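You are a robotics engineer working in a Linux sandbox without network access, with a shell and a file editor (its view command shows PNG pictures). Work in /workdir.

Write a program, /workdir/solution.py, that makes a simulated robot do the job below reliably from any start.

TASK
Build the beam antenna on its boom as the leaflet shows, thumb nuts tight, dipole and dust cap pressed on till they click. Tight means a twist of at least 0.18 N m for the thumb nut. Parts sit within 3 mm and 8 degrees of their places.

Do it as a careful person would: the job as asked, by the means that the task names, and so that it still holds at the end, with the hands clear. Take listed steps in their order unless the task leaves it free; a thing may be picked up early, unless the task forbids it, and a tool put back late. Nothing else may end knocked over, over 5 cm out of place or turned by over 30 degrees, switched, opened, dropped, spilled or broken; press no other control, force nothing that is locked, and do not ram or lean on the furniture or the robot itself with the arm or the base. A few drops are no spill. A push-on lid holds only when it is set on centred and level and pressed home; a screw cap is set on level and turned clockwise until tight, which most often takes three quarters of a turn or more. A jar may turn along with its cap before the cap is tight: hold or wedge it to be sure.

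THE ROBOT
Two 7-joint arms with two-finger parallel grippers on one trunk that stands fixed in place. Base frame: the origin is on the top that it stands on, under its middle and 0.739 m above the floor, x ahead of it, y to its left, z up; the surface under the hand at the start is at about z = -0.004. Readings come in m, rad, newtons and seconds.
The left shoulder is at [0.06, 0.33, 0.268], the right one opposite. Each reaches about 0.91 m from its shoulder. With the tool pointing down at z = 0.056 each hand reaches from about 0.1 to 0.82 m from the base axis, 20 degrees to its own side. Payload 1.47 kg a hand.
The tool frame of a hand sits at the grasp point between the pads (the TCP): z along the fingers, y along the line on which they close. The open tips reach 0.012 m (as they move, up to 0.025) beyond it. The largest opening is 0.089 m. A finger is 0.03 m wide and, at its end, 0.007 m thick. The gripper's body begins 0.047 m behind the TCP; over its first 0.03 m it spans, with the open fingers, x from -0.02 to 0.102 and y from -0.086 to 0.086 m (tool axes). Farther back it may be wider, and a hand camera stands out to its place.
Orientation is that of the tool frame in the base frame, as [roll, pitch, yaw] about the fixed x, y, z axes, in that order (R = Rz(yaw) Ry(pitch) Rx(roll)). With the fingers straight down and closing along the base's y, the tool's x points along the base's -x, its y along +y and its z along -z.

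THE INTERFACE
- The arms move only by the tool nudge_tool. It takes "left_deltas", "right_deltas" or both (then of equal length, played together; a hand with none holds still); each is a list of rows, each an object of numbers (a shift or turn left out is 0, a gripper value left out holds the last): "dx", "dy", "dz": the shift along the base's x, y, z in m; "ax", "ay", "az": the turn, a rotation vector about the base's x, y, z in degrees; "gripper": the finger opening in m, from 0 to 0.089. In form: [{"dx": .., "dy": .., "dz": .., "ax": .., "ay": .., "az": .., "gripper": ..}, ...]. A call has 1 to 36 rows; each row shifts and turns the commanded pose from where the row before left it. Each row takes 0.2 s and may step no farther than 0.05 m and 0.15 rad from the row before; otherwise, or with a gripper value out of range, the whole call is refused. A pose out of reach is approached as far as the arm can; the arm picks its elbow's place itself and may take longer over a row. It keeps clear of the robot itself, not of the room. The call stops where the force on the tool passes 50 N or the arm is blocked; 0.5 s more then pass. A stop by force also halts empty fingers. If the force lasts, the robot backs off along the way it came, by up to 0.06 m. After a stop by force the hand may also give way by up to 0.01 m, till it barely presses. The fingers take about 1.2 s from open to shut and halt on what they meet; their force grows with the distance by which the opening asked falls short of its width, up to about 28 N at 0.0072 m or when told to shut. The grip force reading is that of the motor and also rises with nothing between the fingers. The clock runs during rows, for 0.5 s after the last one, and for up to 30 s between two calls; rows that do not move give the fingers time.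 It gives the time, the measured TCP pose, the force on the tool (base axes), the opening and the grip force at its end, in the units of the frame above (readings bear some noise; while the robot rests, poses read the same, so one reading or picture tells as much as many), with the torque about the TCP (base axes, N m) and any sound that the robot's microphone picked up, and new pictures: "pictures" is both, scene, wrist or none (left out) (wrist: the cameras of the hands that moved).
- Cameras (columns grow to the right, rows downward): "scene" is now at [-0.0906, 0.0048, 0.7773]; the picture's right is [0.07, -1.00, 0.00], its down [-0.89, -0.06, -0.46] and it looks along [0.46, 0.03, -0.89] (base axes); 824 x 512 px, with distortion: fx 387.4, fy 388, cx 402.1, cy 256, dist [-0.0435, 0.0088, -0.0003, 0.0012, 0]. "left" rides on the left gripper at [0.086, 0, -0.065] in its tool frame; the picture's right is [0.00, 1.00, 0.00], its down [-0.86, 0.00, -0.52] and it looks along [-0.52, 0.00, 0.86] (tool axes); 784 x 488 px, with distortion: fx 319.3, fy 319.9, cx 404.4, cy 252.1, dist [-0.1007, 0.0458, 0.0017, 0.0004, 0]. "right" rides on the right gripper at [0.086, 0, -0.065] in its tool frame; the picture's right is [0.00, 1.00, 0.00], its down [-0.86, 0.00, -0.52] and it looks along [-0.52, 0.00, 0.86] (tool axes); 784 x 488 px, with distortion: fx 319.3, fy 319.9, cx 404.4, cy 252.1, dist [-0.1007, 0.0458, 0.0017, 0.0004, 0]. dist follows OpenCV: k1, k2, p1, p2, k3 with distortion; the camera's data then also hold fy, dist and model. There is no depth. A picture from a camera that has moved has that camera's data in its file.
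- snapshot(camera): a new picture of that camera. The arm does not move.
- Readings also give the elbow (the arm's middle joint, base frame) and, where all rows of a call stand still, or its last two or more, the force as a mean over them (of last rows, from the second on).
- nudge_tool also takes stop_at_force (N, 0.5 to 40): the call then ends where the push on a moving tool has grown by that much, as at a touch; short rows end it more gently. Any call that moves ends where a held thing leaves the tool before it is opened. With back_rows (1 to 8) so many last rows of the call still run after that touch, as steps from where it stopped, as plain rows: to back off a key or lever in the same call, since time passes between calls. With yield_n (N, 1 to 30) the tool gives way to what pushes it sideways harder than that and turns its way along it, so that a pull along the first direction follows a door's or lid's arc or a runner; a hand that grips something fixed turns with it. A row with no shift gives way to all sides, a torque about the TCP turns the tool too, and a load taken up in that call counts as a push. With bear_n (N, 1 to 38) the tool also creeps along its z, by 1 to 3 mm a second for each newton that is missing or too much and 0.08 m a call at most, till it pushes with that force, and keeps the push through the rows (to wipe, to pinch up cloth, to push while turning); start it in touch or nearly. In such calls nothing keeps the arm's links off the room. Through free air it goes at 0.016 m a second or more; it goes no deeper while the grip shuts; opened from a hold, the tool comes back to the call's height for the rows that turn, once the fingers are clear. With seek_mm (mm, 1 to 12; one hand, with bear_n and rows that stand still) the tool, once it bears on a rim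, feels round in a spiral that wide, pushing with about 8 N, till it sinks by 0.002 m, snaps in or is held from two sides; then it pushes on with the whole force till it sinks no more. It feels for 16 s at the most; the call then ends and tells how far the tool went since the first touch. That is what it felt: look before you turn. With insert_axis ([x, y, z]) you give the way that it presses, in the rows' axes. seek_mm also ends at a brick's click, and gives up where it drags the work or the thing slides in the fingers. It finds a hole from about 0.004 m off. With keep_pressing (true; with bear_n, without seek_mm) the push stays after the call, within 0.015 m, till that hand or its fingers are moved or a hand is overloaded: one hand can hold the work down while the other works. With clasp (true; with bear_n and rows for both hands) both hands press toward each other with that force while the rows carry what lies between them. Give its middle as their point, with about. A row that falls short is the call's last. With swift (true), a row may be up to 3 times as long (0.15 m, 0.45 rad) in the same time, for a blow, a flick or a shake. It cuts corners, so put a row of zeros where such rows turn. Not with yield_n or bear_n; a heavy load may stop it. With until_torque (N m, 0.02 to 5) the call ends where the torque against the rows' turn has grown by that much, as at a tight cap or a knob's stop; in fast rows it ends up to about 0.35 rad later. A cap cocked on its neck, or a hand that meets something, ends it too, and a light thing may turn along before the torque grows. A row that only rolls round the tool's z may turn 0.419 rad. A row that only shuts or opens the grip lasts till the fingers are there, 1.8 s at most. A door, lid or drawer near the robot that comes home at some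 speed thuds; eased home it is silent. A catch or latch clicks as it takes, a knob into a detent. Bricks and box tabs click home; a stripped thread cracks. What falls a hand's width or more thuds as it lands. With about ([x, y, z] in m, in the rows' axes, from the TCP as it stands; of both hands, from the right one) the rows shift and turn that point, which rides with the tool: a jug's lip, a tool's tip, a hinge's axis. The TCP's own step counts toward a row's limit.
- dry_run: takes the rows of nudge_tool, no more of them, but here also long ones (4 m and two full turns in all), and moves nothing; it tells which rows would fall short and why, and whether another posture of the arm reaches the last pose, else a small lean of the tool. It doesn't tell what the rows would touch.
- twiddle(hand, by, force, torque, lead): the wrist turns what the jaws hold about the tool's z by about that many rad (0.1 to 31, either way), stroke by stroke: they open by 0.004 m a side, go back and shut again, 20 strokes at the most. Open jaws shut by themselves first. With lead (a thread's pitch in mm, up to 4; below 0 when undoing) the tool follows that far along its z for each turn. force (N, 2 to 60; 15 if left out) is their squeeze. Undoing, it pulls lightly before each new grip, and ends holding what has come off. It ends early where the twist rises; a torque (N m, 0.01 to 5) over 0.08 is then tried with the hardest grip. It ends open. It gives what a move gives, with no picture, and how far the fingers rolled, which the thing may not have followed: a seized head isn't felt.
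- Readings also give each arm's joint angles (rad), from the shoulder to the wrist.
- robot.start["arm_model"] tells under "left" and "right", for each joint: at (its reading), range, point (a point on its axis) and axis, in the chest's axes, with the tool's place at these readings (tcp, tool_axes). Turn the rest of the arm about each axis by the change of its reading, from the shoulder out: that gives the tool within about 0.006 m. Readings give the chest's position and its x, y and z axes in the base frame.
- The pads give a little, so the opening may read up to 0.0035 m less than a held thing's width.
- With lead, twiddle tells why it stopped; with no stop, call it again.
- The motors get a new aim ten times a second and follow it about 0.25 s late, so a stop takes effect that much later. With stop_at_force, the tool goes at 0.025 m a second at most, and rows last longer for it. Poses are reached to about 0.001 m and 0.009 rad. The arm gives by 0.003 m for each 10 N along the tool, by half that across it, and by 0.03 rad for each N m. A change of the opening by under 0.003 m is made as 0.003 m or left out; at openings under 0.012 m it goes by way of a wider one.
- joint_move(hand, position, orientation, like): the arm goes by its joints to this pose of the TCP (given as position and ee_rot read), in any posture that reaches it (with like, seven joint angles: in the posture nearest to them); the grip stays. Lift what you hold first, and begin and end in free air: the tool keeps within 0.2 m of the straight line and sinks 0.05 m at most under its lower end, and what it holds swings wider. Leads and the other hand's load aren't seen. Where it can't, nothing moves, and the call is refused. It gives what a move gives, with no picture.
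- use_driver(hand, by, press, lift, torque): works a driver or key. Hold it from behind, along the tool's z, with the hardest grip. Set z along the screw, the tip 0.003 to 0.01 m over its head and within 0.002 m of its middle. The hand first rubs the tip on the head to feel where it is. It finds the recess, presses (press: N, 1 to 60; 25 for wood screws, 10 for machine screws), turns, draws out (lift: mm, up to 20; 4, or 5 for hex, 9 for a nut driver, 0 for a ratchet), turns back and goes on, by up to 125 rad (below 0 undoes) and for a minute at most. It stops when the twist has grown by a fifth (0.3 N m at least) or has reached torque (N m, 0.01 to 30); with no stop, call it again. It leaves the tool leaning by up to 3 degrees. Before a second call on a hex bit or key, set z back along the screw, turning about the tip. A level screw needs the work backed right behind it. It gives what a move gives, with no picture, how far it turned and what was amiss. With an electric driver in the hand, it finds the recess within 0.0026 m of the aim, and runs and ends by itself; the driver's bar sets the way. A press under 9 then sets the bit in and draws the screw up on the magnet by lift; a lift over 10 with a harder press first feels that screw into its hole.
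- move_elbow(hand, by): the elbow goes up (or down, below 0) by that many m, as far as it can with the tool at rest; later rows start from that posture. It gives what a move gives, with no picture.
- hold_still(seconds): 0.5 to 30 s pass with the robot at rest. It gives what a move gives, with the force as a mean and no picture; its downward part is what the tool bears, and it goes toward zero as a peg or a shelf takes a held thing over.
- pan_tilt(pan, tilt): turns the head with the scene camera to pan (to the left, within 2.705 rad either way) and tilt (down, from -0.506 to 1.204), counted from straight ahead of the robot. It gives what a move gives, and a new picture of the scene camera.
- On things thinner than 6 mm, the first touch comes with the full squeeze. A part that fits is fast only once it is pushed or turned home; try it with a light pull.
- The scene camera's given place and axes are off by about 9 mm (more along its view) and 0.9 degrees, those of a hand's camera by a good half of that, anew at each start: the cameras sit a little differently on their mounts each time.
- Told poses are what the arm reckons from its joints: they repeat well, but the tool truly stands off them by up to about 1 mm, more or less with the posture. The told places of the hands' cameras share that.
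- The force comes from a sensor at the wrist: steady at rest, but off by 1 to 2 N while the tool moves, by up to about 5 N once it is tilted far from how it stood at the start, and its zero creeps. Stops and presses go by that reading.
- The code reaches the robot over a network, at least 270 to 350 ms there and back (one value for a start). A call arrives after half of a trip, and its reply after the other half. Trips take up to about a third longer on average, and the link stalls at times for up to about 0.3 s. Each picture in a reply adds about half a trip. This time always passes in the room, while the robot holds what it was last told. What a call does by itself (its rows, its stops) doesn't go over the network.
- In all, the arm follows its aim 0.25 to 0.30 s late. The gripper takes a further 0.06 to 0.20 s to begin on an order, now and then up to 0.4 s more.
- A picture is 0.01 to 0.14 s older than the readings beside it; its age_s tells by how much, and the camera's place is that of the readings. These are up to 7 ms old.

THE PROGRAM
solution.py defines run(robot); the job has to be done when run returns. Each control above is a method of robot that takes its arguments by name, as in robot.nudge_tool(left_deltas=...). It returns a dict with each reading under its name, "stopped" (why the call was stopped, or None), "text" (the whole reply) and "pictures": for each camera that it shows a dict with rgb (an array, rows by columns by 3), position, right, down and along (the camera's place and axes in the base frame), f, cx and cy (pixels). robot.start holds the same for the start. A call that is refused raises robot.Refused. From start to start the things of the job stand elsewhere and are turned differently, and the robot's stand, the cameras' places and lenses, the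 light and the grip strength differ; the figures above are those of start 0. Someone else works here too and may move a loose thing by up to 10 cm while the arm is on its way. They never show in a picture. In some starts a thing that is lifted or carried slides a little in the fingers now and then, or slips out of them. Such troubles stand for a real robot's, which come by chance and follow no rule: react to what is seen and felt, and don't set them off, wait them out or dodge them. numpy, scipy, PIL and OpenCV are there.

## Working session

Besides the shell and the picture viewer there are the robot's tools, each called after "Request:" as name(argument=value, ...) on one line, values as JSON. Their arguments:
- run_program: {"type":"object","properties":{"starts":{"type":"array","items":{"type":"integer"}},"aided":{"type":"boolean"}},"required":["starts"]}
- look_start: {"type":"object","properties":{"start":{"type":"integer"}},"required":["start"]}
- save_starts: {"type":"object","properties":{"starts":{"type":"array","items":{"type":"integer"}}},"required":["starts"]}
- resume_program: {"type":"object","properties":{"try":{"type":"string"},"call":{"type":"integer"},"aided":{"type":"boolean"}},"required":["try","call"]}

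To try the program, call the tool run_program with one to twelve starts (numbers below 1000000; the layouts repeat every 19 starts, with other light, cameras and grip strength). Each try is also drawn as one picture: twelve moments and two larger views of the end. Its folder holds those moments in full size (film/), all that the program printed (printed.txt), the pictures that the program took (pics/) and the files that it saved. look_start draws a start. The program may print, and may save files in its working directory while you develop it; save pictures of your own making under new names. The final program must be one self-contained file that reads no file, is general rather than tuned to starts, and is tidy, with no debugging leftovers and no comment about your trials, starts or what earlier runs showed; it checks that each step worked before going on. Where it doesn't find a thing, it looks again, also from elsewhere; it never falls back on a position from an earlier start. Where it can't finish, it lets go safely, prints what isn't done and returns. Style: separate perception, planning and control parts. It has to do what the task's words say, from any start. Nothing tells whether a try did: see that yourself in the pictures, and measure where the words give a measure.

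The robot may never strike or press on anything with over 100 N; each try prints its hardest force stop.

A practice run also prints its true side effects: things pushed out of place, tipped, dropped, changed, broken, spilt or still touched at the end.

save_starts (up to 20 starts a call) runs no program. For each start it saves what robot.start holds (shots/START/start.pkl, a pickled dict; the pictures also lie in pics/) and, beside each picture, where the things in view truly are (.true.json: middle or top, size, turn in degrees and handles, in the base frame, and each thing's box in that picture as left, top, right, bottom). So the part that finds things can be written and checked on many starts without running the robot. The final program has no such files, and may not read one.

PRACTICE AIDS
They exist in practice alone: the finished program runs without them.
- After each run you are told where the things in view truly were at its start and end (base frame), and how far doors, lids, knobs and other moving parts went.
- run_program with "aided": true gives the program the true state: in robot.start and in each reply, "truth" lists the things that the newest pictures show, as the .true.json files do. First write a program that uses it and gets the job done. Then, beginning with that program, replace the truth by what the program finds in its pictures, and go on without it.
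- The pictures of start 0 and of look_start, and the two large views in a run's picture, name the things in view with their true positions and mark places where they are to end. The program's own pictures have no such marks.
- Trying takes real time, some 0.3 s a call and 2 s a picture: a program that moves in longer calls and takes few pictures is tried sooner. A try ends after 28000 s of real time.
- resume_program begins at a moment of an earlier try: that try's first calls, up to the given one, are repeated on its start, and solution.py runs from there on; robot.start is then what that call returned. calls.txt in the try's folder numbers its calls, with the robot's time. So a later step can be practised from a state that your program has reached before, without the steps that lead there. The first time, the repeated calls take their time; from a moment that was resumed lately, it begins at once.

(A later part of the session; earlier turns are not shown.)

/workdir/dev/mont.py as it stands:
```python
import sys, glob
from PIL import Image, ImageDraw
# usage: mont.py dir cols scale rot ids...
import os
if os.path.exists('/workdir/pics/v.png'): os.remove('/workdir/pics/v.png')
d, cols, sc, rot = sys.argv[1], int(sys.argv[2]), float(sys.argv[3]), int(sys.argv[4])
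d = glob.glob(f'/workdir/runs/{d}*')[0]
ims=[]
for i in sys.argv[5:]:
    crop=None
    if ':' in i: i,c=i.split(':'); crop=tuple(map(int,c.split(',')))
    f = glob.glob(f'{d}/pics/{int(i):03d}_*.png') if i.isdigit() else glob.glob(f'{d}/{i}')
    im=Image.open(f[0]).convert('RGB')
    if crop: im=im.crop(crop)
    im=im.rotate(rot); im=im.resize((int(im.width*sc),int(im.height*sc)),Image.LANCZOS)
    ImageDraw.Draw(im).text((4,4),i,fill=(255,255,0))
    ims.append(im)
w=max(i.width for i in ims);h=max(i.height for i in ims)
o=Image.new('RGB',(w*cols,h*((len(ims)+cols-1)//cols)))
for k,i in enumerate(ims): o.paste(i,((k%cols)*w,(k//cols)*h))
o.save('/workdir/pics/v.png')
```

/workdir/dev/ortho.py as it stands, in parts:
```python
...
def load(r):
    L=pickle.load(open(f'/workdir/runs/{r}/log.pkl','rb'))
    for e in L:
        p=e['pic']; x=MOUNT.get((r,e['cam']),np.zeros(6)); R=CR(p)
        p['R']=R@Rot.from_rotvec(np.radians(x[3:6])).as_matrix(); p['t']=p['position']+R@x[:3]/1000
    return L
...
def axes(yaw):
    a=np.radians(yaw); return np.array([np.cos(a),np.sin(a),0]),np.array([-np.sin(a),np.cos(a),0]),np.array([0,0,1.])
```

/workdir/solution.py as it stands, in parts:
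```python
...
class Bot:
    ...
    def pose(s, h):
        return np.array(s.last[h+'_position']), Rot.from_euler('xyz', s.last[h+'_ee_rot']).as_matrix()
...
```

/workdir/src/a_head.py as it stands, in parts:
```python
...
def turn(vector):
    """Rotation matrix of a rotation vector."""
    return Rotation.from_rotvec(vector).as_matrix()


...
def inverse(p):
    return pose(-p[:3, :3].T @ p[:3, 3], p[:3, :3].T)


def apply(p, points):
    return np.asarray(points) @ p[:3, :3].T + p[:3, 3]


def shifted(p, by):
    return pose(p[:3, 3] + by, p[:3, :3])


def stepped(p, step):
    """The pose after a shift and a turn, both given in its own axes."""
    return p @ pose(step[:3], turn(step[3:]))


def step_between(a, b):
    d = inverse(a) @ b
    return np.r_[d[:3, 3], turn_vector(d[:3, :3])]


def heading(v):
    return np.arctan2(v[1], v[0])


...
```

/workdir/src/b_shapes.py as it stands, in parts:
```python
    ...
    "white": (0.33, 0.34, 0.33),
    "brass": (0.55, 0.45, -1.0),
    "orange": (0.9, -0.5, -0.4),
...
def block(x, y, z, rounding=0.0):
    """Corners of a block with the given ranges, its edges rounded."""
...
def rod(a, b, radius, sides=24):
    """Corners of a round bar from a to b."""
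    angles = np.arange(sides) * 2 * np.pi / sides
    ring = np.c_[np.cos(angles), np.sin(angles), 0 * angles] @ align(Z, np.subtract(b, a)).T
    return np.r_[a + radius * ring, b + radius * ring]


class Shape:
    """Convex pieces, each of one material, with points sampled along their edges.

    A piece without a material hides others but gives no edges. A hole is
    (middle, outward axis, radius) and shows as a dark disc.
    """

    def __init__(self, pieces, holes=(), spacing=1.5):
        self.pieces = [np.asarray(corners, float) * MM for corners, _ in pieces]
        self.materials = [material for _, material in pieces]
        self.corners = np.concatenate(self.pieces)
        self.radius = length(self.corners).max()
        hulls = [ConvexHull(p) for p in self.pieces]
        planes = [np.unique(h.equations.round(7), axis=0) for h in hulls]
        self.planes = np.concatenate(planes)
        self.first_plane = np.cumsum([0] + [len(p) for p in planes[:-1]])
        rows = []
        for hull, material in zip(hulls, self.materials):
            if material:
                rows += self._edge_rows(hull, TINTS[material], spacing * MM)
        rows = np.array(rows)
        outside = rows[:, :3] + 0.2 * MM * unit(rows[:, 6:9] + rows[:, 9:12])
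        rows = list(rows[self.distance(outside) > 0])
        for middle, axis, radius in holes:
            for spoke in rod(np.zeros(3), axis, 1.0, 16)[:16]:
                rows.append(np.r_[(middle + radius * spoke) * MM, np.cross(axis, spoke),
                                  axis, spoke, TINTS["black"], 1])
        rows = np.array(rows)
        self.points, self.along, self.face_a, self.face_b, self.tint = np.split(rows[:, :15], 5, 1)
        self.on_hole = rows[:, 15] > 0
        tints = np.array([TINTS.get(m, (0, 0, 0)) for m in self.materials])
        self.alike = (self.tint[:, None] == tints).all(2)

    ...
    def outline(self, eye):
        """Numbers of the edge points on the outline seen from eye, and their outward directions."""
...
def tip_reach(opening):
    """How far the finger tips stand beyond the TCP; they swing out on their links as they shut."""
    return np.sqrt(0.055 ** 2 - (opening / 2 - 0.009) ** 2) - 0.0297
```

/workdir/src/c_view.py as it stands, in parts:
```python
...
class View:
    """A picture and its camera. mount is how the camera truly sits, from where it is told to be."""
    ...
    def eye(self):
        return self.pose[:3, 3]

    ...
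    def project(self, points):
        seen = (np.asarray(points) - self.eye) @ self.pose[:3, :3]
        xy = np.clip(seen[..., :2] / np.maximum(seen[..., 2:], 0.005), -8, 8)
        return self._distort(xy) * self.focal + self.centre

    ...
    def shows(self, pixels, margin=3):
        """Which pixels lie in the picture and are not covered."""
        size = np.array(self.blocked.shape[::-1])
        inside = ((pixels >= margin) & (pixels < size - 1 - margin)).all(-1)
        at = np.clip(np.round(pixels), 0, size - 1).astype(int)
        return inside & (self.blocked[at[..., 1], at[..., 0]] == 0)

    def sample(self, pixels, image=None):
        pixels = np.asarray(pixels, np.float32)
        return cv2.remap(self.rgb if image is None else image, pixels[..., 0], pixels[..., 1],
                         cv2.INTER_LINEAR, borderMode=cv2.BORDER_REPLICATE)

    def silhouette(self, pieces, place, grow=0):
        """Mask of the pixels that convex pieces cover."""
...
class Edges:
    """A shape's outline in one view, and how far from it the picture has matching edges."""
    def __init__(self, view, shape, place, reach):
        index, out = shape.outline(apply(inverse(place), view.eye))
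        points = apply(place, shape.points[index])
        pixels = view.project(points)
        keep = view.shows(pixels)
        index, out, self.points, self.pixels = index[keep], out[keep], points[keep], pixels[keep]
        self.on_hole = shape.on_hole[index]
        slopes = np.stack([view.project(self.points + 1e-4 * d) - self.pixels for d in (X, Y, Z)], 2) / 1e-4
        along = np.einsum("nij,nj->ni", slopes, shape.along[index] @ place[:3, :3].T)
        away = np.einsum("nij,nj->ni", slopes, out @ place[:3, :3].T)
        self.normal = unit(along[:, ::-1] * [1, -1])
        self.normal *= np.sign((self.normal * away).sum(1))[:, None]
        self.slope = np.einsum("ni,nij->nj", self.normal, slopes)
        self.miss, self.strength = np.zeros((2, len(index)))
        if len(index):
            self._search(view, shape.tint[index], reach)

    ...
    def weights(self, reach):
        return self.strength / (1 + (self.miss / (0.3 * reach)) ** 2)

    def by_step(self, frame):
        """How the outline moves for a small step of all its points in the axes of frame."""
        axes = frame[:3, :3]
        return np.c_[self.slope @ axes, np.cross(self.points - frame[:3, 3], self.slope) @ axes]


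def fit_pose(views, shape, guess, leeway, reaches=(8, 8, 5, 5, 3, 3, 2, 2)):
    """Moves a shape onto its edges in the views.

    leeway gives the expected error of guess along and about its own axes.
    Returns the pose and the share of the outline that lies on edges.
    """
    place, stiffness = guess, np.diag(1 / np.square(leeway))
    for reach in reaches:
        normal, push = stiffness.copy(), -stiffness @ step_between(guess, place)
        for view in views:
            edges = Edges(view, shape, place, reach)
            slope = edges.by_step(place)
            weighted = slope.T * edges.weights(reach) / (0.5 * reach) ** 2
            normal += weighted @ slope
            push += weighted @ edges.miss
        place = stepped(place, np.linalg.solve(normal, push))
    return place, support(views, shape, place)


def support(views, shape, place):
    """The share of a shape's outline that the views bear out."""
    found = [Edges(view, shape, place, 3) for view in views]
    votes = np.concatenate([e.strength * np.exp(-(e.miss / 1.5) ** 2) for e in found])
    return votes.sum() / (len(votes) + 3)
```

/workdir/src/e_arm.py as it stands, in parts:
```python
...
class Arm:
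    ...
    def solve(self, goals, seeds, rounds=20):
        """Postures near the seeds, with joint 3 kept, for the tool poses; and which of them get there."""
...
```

```bash
cd /workdir
python3 - <<'EOF'
s=open('src/b_shapes.py').read()
s=s.replace('''    A piece without a material hides others but gives no edges. A hole is
    (middle, outward axis, radius) and shows as a dark disc.''','''    A piece without a material hides others but gives no edges. A disc is
    (middle, outward axis, radius, material): a hole or a bright round face.''')
s=s.replace("holes=()","discs=()").replace('''        for middle, axis, radius in holes:
            for spoke in rod(np.zeros(3), axis, 1.0, 16)[:16]:''','''        for middle, axis, radius, material in discs:
            count = round(2 * np.pi * radius / min(spacing, 1.5))
            for spoke in rod(np.zeros(3), axis, 1.0, count)[:count]:''').replace('TINTS["black"], 1]','TINTS[material], 1]')
s=s.replace("on_hole","on_disc").replace("hole = ","disc = ").replace("~hole","~disc").replace("(hole[","(disc[")
s=s.replace('"brass": (0.55, 0.45, -1.0)','"brass": (0.6, 0.5, -0.95)')
s+='''

def prism(profile, axis, ends):
    """Corners of a flat profile drawn out along an axis."""
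    return np.array([np.insert(p, axis, end) for p in np.array(profile, float) for end in ends])


def finger_plate(half_width, faces, root, tip, rounding):
    arc = np.linspace(0, np.pi / 2, 4)
    profile = [(side * (half_width - rounding + rounding * np.cos(a)), tip - rounding + rounding * np.sin(a))
               for side in (1, -1) for a in arc]
    return prism(profile + [(half_width, root), (-half_width, root)], 1, faces)


def finger_pieces(opening):
    """Both fingers in the tool's axes."""
    half, tip = opening / MM / 2, tip_reach(opening) / MM
    pieces = []
    for side in (1, -1):
        def faces(a, b):
            return side * (half + a), side * (half + b)
        pieces += [(finger_plate(14.8, faces(0, 3), tip - 42, tip - 1.6, 3.2), "black"),
                   (finger_plate(15.1, faces(2.2, 7.45), tip - 44, tip, 3.2), "black"),
                   (finger_plate(8, faces(6, 13.7), tip - 44, tip - 7.6, 7), "black"),
                   (block((-12, 17), faces(-1, 22), (tip - 60, tip - 38)), None),
                   (block((-12, 12), faces(-1, 42), (tip - 80, tip - 50)), None)]
    return pieces


STUD_PLACES = (-163, -8, 77, 162)
STUD_TOP = 96
BOOM_TOP = 70
SOCKET_PLACE = -88
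SOCKET_TOP = 84.3
ELEMENT_LENGTHS = {"red": 186, "gold": 160, "green": 153, "blue": 146}


def boom_shape():
    """x runs from the red end to the black end; the origin is under the middle, on the bench."""
    return Shape([(block((-186.4, 186.2), (-9.85, 9.85), (BOOM_TOP - 0.3, BOOM_TOP)), "white"),
                  (block((-186.4, 186.2), (-9.3, 9.3), (50, BOOM_TOP - 0.3)), None),
                  (block((-193.7, -186.4), (-10.5, 10.5), (49.5, 70.5)), "red"),
                  (block((186.2, 193.1), (-10.5, 10.5), (49.5, 70.5)), "black"),
                  (block((SOCKET_PLACE - 14.6, SOCKET_PLACE + 14.8), (-19.6, 19.6), (BOOM_TOP, SOCKET_TOP), 1), "black"),
                  (block((-112.5, 107), (-59.6, 59.6), (0, 14.9), 2), "black"),
                  (rod((-3, 0, 15), (-3, 0, 50), 12, 12), None)]
                 + [(rod((x, 0, BOOM_TOP), (x, 0, STUD_TOP - 0.4), 2.8, 12), "white") for x in STUD_PLACES],
                 spacing=2.5)


def saddle_shape():
    """Two legs that straddle the boom, and above them a groove along y."""
    pieces = [(block((-11.85, 11.85), (-14.8, 14.8), (-2.6, 6.6)), "black")]
    for side in (1, -1):
        leg = [(10.5, -2), (10.5, -8), (12.7, -10.4), (14.2, -10.4), (14.7, -9), (14.7, -2)]
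        rib = [(6.3, 6), (6.3, 8.6), (8.4, 10.7), (11.3, 10.7), (11.8, 10), (11.8, 6)]
        pieces += [(prism(np.array(leg) * (side, 1), 0, (-11.7, 11.7)), "black"),
                   (prism(np.array(rib) * (side, 1), 1, (-14.7, 14.7)), "black")]
    return Shape(pieces, [(6.6 * Z, Z, 3.4, "black"), (-2.6 * Z, -Z, 3.4, "black")])


def dipole_shape():
    """A box with the plug below, the connector above and the loop along y."""
    pieces = [(block((-14.6, 14.6), (-19.85, 19.85), (-10.3, 9.5), 3), "white"),
              (block((-5.9, 5.9), (-9.9, 9.9), (-19.3, -9), 1), "brass"),
              (rod(9 * Z, 18.8 * Z, 6.9), "white")]
    for side in (1, -1):
        bend = [(10.5 * np.cos(a), side * (73 + 10.5 * np.sin(a)), -0.5) for a in np.linspace(0, np.pi, 5)]
        path = np.array([(10.5, side * 19, -0.5)] + bend + [(-10.5, side * 19, -0.5)])
        pieces += [(rod(a, b, 2, 8), "white") for a, b in zip(path, path[1:])]
    return Shape(pieces, spacing=2.5)


def element_shape(colour):
    half = ELEMENT_LENGTHS[colour] / 2
    return Shape([(block((-5.85, 5.85), (0.2 - half, half - 0.2), (-3.85, 3.85)), colour)],
                 [(3.85 * side * Z, side * Z, 3.4, "black") for side in (1, -1)], spacing=2.5)


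BOOM = boom_shape()
SADDLE = saddle_shape()
DIPOLE = dipole_shape()
NUT = Shape([(rod(-3 * Z, 7 * Z, 12.75, 48), "brass"), (rod(-7 * Z, -3 * Z, 6.5), "brass")],
            [(7 * Z, Z, 12.65, "white"), (7 * Z, Z, 3.1, "black"), (-7 * Z, -Z, 3.1, "black")])
CAP = Shape([(rod(-7.3 * Z, 7.3 * Z, 10.2, 48), "orange")])
LEAFLET = Shape([(prism([(-96, 2), (-95, 1), (43, 264), (44, 263)], 0, (-210, 210)), "white")], spacing=8)
BOARD = Shape([(block((-95, 95), (-100, 100), (7.5, 8)), "white")], spacing=6)
'''
open('src/b_shapes.py','w').write(s)
s=open('src/c_view.py').read()
s=s.replace("        self.on_hole = shape.on_hole[index]\n","")
a=s.index("def fit_pose");b=s.index("def support")
s=s[:a]+'''def leeway(shifts, turns, axes=np.eye(3)):
    """Stiffness of a guess that may be off by so many mm along, and degrees about, the axes."""
    spread = np.r_[np.broadcast_to(shifts, 3) * MM, np.broadcast_to(turns, 3) * DEG]
    both = np.kron(np.eye(2), axes)
    return both / spread ** 2 @ both.T


def fit_pose(views, shape, guess, stiffness, reaches=(8, 8, 5, 5, 3, 3, 2, 2)):
    """Moves a shape from the guess onto its edges in the views, searching so many pixels in each round."""
    place = guess
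    for reach in reaches:
        normal, push = stiffness.copy(), -stiffness @ step_between(guess, place)
        for view in views:
            edges = Edges(view, shape, place, reach)
            slope = edges.by_step(place)
            weighted = slope.T * edges.weights(reach)
            normal += weighted @ slope
            push += weighted @ edges.miss
        place = stepped(place, np.linalg.solve(normal, push))
    return place


'''+s[b:]
s=s.replace("return self.strength / (1 + (self.miss / (0.3 * reach)) ** 2)","return self.strength / (1 + (self.miss / (0.35 * reach)) ** 2) / (0.5 * reach) ** 2")
s+='''

def scan(view, shape, middle, spans, step, turn_span, turn_step):
    """Tries a grid of level shifts and turns around a pose; gives the best pose and its merit up to 1."""
    shifts = np.array(list(itertools.product(*[np.arange(-s, s + step / 2, step) for s in spans], [0])))
    best, best_merit = middle, -np.inf
    for angle in np.arange(-turn_span, turn_span + turn_step / 2, turn_step):
        place = pose(middle[:3, 3], turn(angle * Z) @ middle[:3, :3])
        index, out = shape.outline(apply(inverse(place), view.eye))
        some = slice(None, None, max(1, len(index) // 60))
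        points, out = apply(place, shape.points[index[some]]), 0.8 * step * out[some] @ place[:3, :3].T
        inner, outer = view.project(points - out + shifts[:, None]), view.project(points + out + shifts[:, None])
        contrast = ((view.sample(inner) - view.sample(outer)) * shape.tint[index[some]]).sum(2)
        merits = (np.tanh(contrast / 20) * view.shows(inner)).mean(1)
        if merits.max() > best_merit:
            best, best_merit = shifted(place, shifts[merits.argmax()]), merits.max()
    return best, best_merit


def calibrate(views, tools, opening, boom):
    """Finds a hand camera's true mount, and the boom, from views of the boom and of the hand's own fingers."""
    fingers = Shape(finger_pieces(opening))
    mount, level = np.eye(4), boom
    stiffness = np.zeros((12, 12))
    stiffness[:6, :6], stiffness[6:, 6:] = leeway(6, 0.5), leeway(30, (0.02, 0.02, 5))
    rounds = [(reach, False) for reach in (30, 20, 12, 8, 4)] + [(reach, True) for reach in (14, 14, 10, 7, 5, 3, 3, 2, 2)]
    for reach, with_boom in rounds:
        normal = stiffness.copy()
        push = -stiffness @ np.r_[step_between(np.eye(4), mount), step_between(level, boom)]
        for view, tool in zip(views, tools):
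            view.pose = view.told @ mount
            view.blocked[:] = 0
            edges = Edges(view, fingers, tool, min(reach, 3) if with_boom else reach)
            terms = [(edges, np.c_[-edges.by_step(view.pose), np.zeros((len(edges.miss), 6))], 0.3)]
            if with_boom:
                view.blocked = view.silhouette(fingers.pieces, tool, 6)
                edges = Edges(view, BOOM, boom, reach)
                terms.append((edges, np.c_[-edges.by_step(view.pose), edges.by_step(boom)], 1.0))
            for edges, slope, share in terms:
                weighted = slope.T * edges.weights(reach) * share
                normal += weighted @ slope
                push += weighted @ edges.miss
        step = np.linalg.solve(normal, push)
        mount, boom = stepped(mount, step[:6]), stepped(boom, step[6:])
    for view in views:
        view.pose = view.told @ mount
    return mount, boom
'''
open('src/c_view.py','w').write(s)
EOF
cat > dev/lib.py <<'EOF'
import os
os.environ['OMP_NUM_THREADS']=os.environ['OPENBLAS_NUM_THREADS']='1'
import pickle,sys,glob,json,time
for f in sorted(glob.glob('/workdir/src/*.py')): exec(compile(open(f).read(),f,'exec'))
np.set_printoptions(precision=2, suppress=True, linewidth=170)
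def truth(s):
    th={}
    for c in ('scene','left','right'):
        for x in json.load(open(f'/workdir/shots/{s}/pics/000_{c}.true.json'))['things']: th[(x['name'],tuple(x['centre']))]=x
    return list(th.values())
def start(s): return pickle.load(open(f'/workdir/shots/{s}/start.pkl','rb'))
def show(p): return '[%s | %s]'%(' '.join('%.1f'%v for v in p[:3,3]*1000),' '.join('%.1f'%v for v in Rotation.from_matrix(p[:3,:3]).as_euler('xyz',degrees=True)))
def draw(v,S,place,sc=3,half=70,c=None,gamma=1,more=()):
    c=v.project(place[:3,3]) if c is None else np.array(c)
    hx,hy=(half,half) if np.isscalar(half) else half
    M=np.array([[sc,0,sc*(hx-c[0])],[0,sc,sc*(hy-c[1])]],float)
    src=(255*(v.rgb/255)**gamma).astype(np.uint8); src[...,2][v.blocked>0]=np.minimum(255,src[...,2][v.blocked>0].astype(int)+50)
    im=cv2.warpAffine(src,M,(int(2*hx*sc),int(2*hy*sc)),flags=cv2.INTER_CUBIC)
    for S,place in [(S,place),*more]:
        if S is None: continue
        e=Edges(v,S,place,3)
        for p,m,s in zip(e.pixels,e.miss,e.strength):
            cv2.circle(im,tuple(np.round(M@np.r_[p,1]).astype(int)),1,(0,255,0) if s>0.5 and abs(m)<1 else (255,0,0),-1)
    return im
def save(rows,name='v'):
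    R=[]
    for r in rows:
        h=max(i.shape[0] for i in r); R.append(np.hstack([np.pad(i,((0,h-i.shape[0]+2),(0,2),(0,0))) for i in r]))
    w=max(i.shape[1] for i in R)
    cv2.imwrite(f'/workdir/pics/{name}.png',np.vstack([np.pad(i,((0,0),(0,w-i.shape[1]),(0,0))) for i in R])[...,::-1])
def grid(ims,n): return [ims[i:i+n] for i in range(0,len(ims),n)]
EOF
cat > dev/t6.py <<'EOF'
from lib import *
MOUNT=pickle.load(open('/workdir/dev/mounts.pkl','rb'))
for r in ('004_start9','004_start28'):
    L=pickle.load(open(f'/workdir/runs/{r}/log.pkl','rb'))
    for h in ('right','left'):
        E=[e for e in L if e['cam']==h and e['tag']=='boom']
        print(r,h,'sift',MOUNT[r,h])
        for sel in (range(12),(0,1,2,7,10,11),(0,3,8,11)):
            V=[View(E[i]['pic']) for i in sel];T=[pose(E[i]['state'][h+'_position'],Rotation.from_euler('xyz',E[i]['state'][h+'_ee_rot']).as_matrix()) for i in sel]
            t=time.time()
            b,m=scan(V[0],BOOM,pose([0.355,-0.0,-0.004],turn(-86*DEG*Z)),(0.03,0.03),0.003,4*DEG,1*DEG)
            mount,boom=calibrate(V,T,0.0888,b)
            x=step_between(np.eye(4),mount)
            print('   ',len(V),'%.2f'%m,np.r_[x[:3]/MM,x[3:]/DEG],show(boom),'%.2f %.1fs'%(support(V,BOOM,boom),time.time()-t))
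for s in range(19):
    v=View(start(s)['pictures']['scene']);t=time.time()
    b,m=scan(v,BOOM,pose([0.34,0,-0.004],turn(-90*DEG*Z)),(0.12,0.27),0.008,24*DEG,3*DEG)
    b=fit_pose([v],BOOM,b,leeway((10,10,1),(.1,.1,3)),(5,3,2,2))
    l,ml=scan(v,LEAFLET,b@pose([-0.02,0.24,0]),(0.06,0.14),0.006,12*DEG,2*DEG)
    d,md=scan(v,BOARD,b@pose([0.33,0.02,0]),(0.12,0.12),0.005,15*DEG,3*DEG)
    T={x['name']:x for x in truth(s)}
    f=lambda p,n:(np.r_[(p[:2,3]-T[n]['centre'][:2])*1000,heading(p[:,0])/DEG-T[n]['yaw']].round() if n in T else '-')
    print(s,'%.2f %.2f'%(m,support([v],BOOM,b)),f(b,'antenna boom'),'%.2f'%ml,f(l,'antenna leaflet'),'%.2f'%md,show(inverse(b)@d),'%.1fs'%(time.time()-t))
EOF
cd dev; python3 t6.py
```

```text
004_start9 right sift [ 0.93 -1.45 -3.8  -0.31  0.24  0.59]
    12 0.86 [ 0.59 -1.55 -3.47 -0.32  0.28  0.55] [342.6 -11.5 -6.9 | -0.0 0.1 -83.9] 0.79 0.6s
    6 0.86 [ 0.56 -1.53 -3.61 -0.32  0.29  0.53] [342.6 -11.4 -6.8 | 0.0 0.1 -83.8] 0.84 0.3s
    4 0.86 [ 0.52 -0.97 -3.63 -0.18  0.3   0.55] [342.5 -11.6 -7.1 | 0.0 0.0 -83.9] 0.84 0.2s
004_start9 left sift [ 1.09 -3.59 -0.89 -0.06  0.09 -0.04]
    12 0.94 [ 0.72 -2.99 -1.03  0.06  0.13 -0.03] [343.3 -11.6 -7.0 | 0.0 0.1 -83.8] 0.81 0.5s
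    6 0.94 [ 0.66 -3.09 -0.98  0.05  0.15 -0.03] [343.4 -11.5 -7.1 | 0.0 0.1 -83.8] 0.87 0.3s
    4 0.94 [ 0.74 -2.84 -0.98  0.11  0.14 -0.01] [343.2 -11.5 -7.1 | 0.0 0.0 -83.8] 0.83 0.2s
004_start28 right sift [4.18 0.21 4.16 0.15 0.37 0.11]
    12 0.74 [4.22 0.11 4.16 0.14 0.37 0.12] [343.0 -12.2 -0.4 | 0.0 -0.0 -83.8] 0.83 0.6s
    6 0.74 [4.12 0.13 4.21 0.19 0.4  0.07] [343.0 -12.2 -0.7 | 0.0 0.0 -83.7] 0.87 0.3s
    4 0.74 [4.25 0.29 4.2  0.22 0.35 0.13] [343.0 -12.1 -0.6 | 0.0 -0.0 -83.8] 0.85 0.2s
004_start28 left sift [ 0.26  1.26  8.6  -0.27  0.57  0.01]
    12 0.75 [ 0.4   1.89  8.11 -0.28  0.52 -0.07] [343.3 -13.2 -1.1 | 0.0 -0.0 -84.0] 0.81 0.5s
    6 0.75 [ 0.47  2.03  7.95 -0.25  0.47 -0.02] [343.5 -13.3 -1.1 | 0.0 -0.1 -84.1] 0.88 0.3s
    4 0.75 [ 0.7   1.95  8.29 -0.26  0.46 -0.03] [343.4 -13.3 -1.4 | 0.0 -0.0 -84.1] 0.83 0.2s
0 0.88 0.94 [-3. 11.  1.] 0.50 [11. 16. -0.] 0.98 [334.9 19.2 0.0 | 0.0 0.0 0.0] 0.7s
1 0.90 0.82 [-33.   1.   1.] 0.48 [-35.   7.   2.] 0.68 [304.8 16.2 -0.0 | -0.0 -0.0 3.0] 0.7s
2 0.87 0.91 [-0. 17. -1.] 0.64 [ 2. 17.  1.] 0.82 [330.0 20.0 0.0 | -0.0 0.0 0.0] 0.8s
3 0.96 0.92 [-13.  -0.  -0.] 0.58 [-6. -6. -2.] 0.79 [309.0 1.0 -0.0 | -0.0 -0.0 3.0] 0.8s
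4 0.93 0.89 [ 1. 17. -0.] 0.72 [ 3. 20. -2.] 0.89 [325.8 25.7 -0.0 | 0.0 -0.0 -3.0] 0.8s
5 0.82 0.89 [2. 6. 1.] 0.37 - 0.78 [334.9 -50.0 0.2 | -0.0 0.0 6.0] 0.8s
6 0.84 0.89 - 0.61 [-3. -9.  0.] 0.92 [320.2 30.2 -0.0 | -0.0 -0.0 -3.0] 0.8s
7 0.75 0.82 [10. 11.  0.] 0.62 - 0.90 [335.0 20.6 -0.0 | 0.0 0.0 0.0] 0.8s
8 0.88 0.95 [ 14. -11.   0.] 0.58 [19. -6.  1.] 0.85 [320.0 20.6 0.0 | 0.0 0.0 3.0] 0.8s
9 0.90 0.91 - 0.71 [ 5.  1. -1.] 0.85 [316.2 -18.8 0.0 | -0.0 0.0 3.0] 0.8s
10 0.79 0.85 [-2.  0. -0.] 0.55 [ 1. -3. -0.] 0.90 [321.1 31.0 -0.0 | 0.0 0.0 0.0] 0.8s
11 0.64 0.65 [16. -9.  0.] 0.53 [27. 10.  0.] 0.89 [340.0 19.6 -0.0 | 0.0 0.0 0.0] 0.8s
12 0.83 0.93 [1. 6. 0.] 0.52 [1. 7. 0.] 0.97 [330.0 20.0 0.0 | 0.0 0.0 0.0] 0.8s
13 0.94 0.93 [ 2.  6. -0.] 0.68 [ 8.  7. -0.] 0.99 [330.0 20.0 0.0 | 0.0 0.0 0.0] 0.8s
14 0.85 0.91 [14. -5.  0.] 0.56 [18. -7.  0.] 0.85 [330.0 20.0 0.0 | 0.0 0.0 0.0] 0.7s
15 0.94 0.93 [ 1.  5. -0.] 0.59 [5. 5. 1.] 0.93 [335.0 19.6 0.0 | -0.0 0.0 0.0] 0.8s
16 0.92 0.95 [-8. -9.  1.] 0.49 [-6. -9. -0.] 0.67 [338.3 6.5 -0.0 | 0.0 0.0 0.0] 0.8s
17 0.89 0.96 [-21.   5.   1.] 0.54 [-16.  11.   1.] 0.95 [334.9 20.9 0.0 | 0.0 0.0 0.0] 0.7s
18 0.82 0.67 - 0.47 - 0.47 [348.9 58.7 0.0 | 0.0 0.0 -12.0] 0.7s
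```

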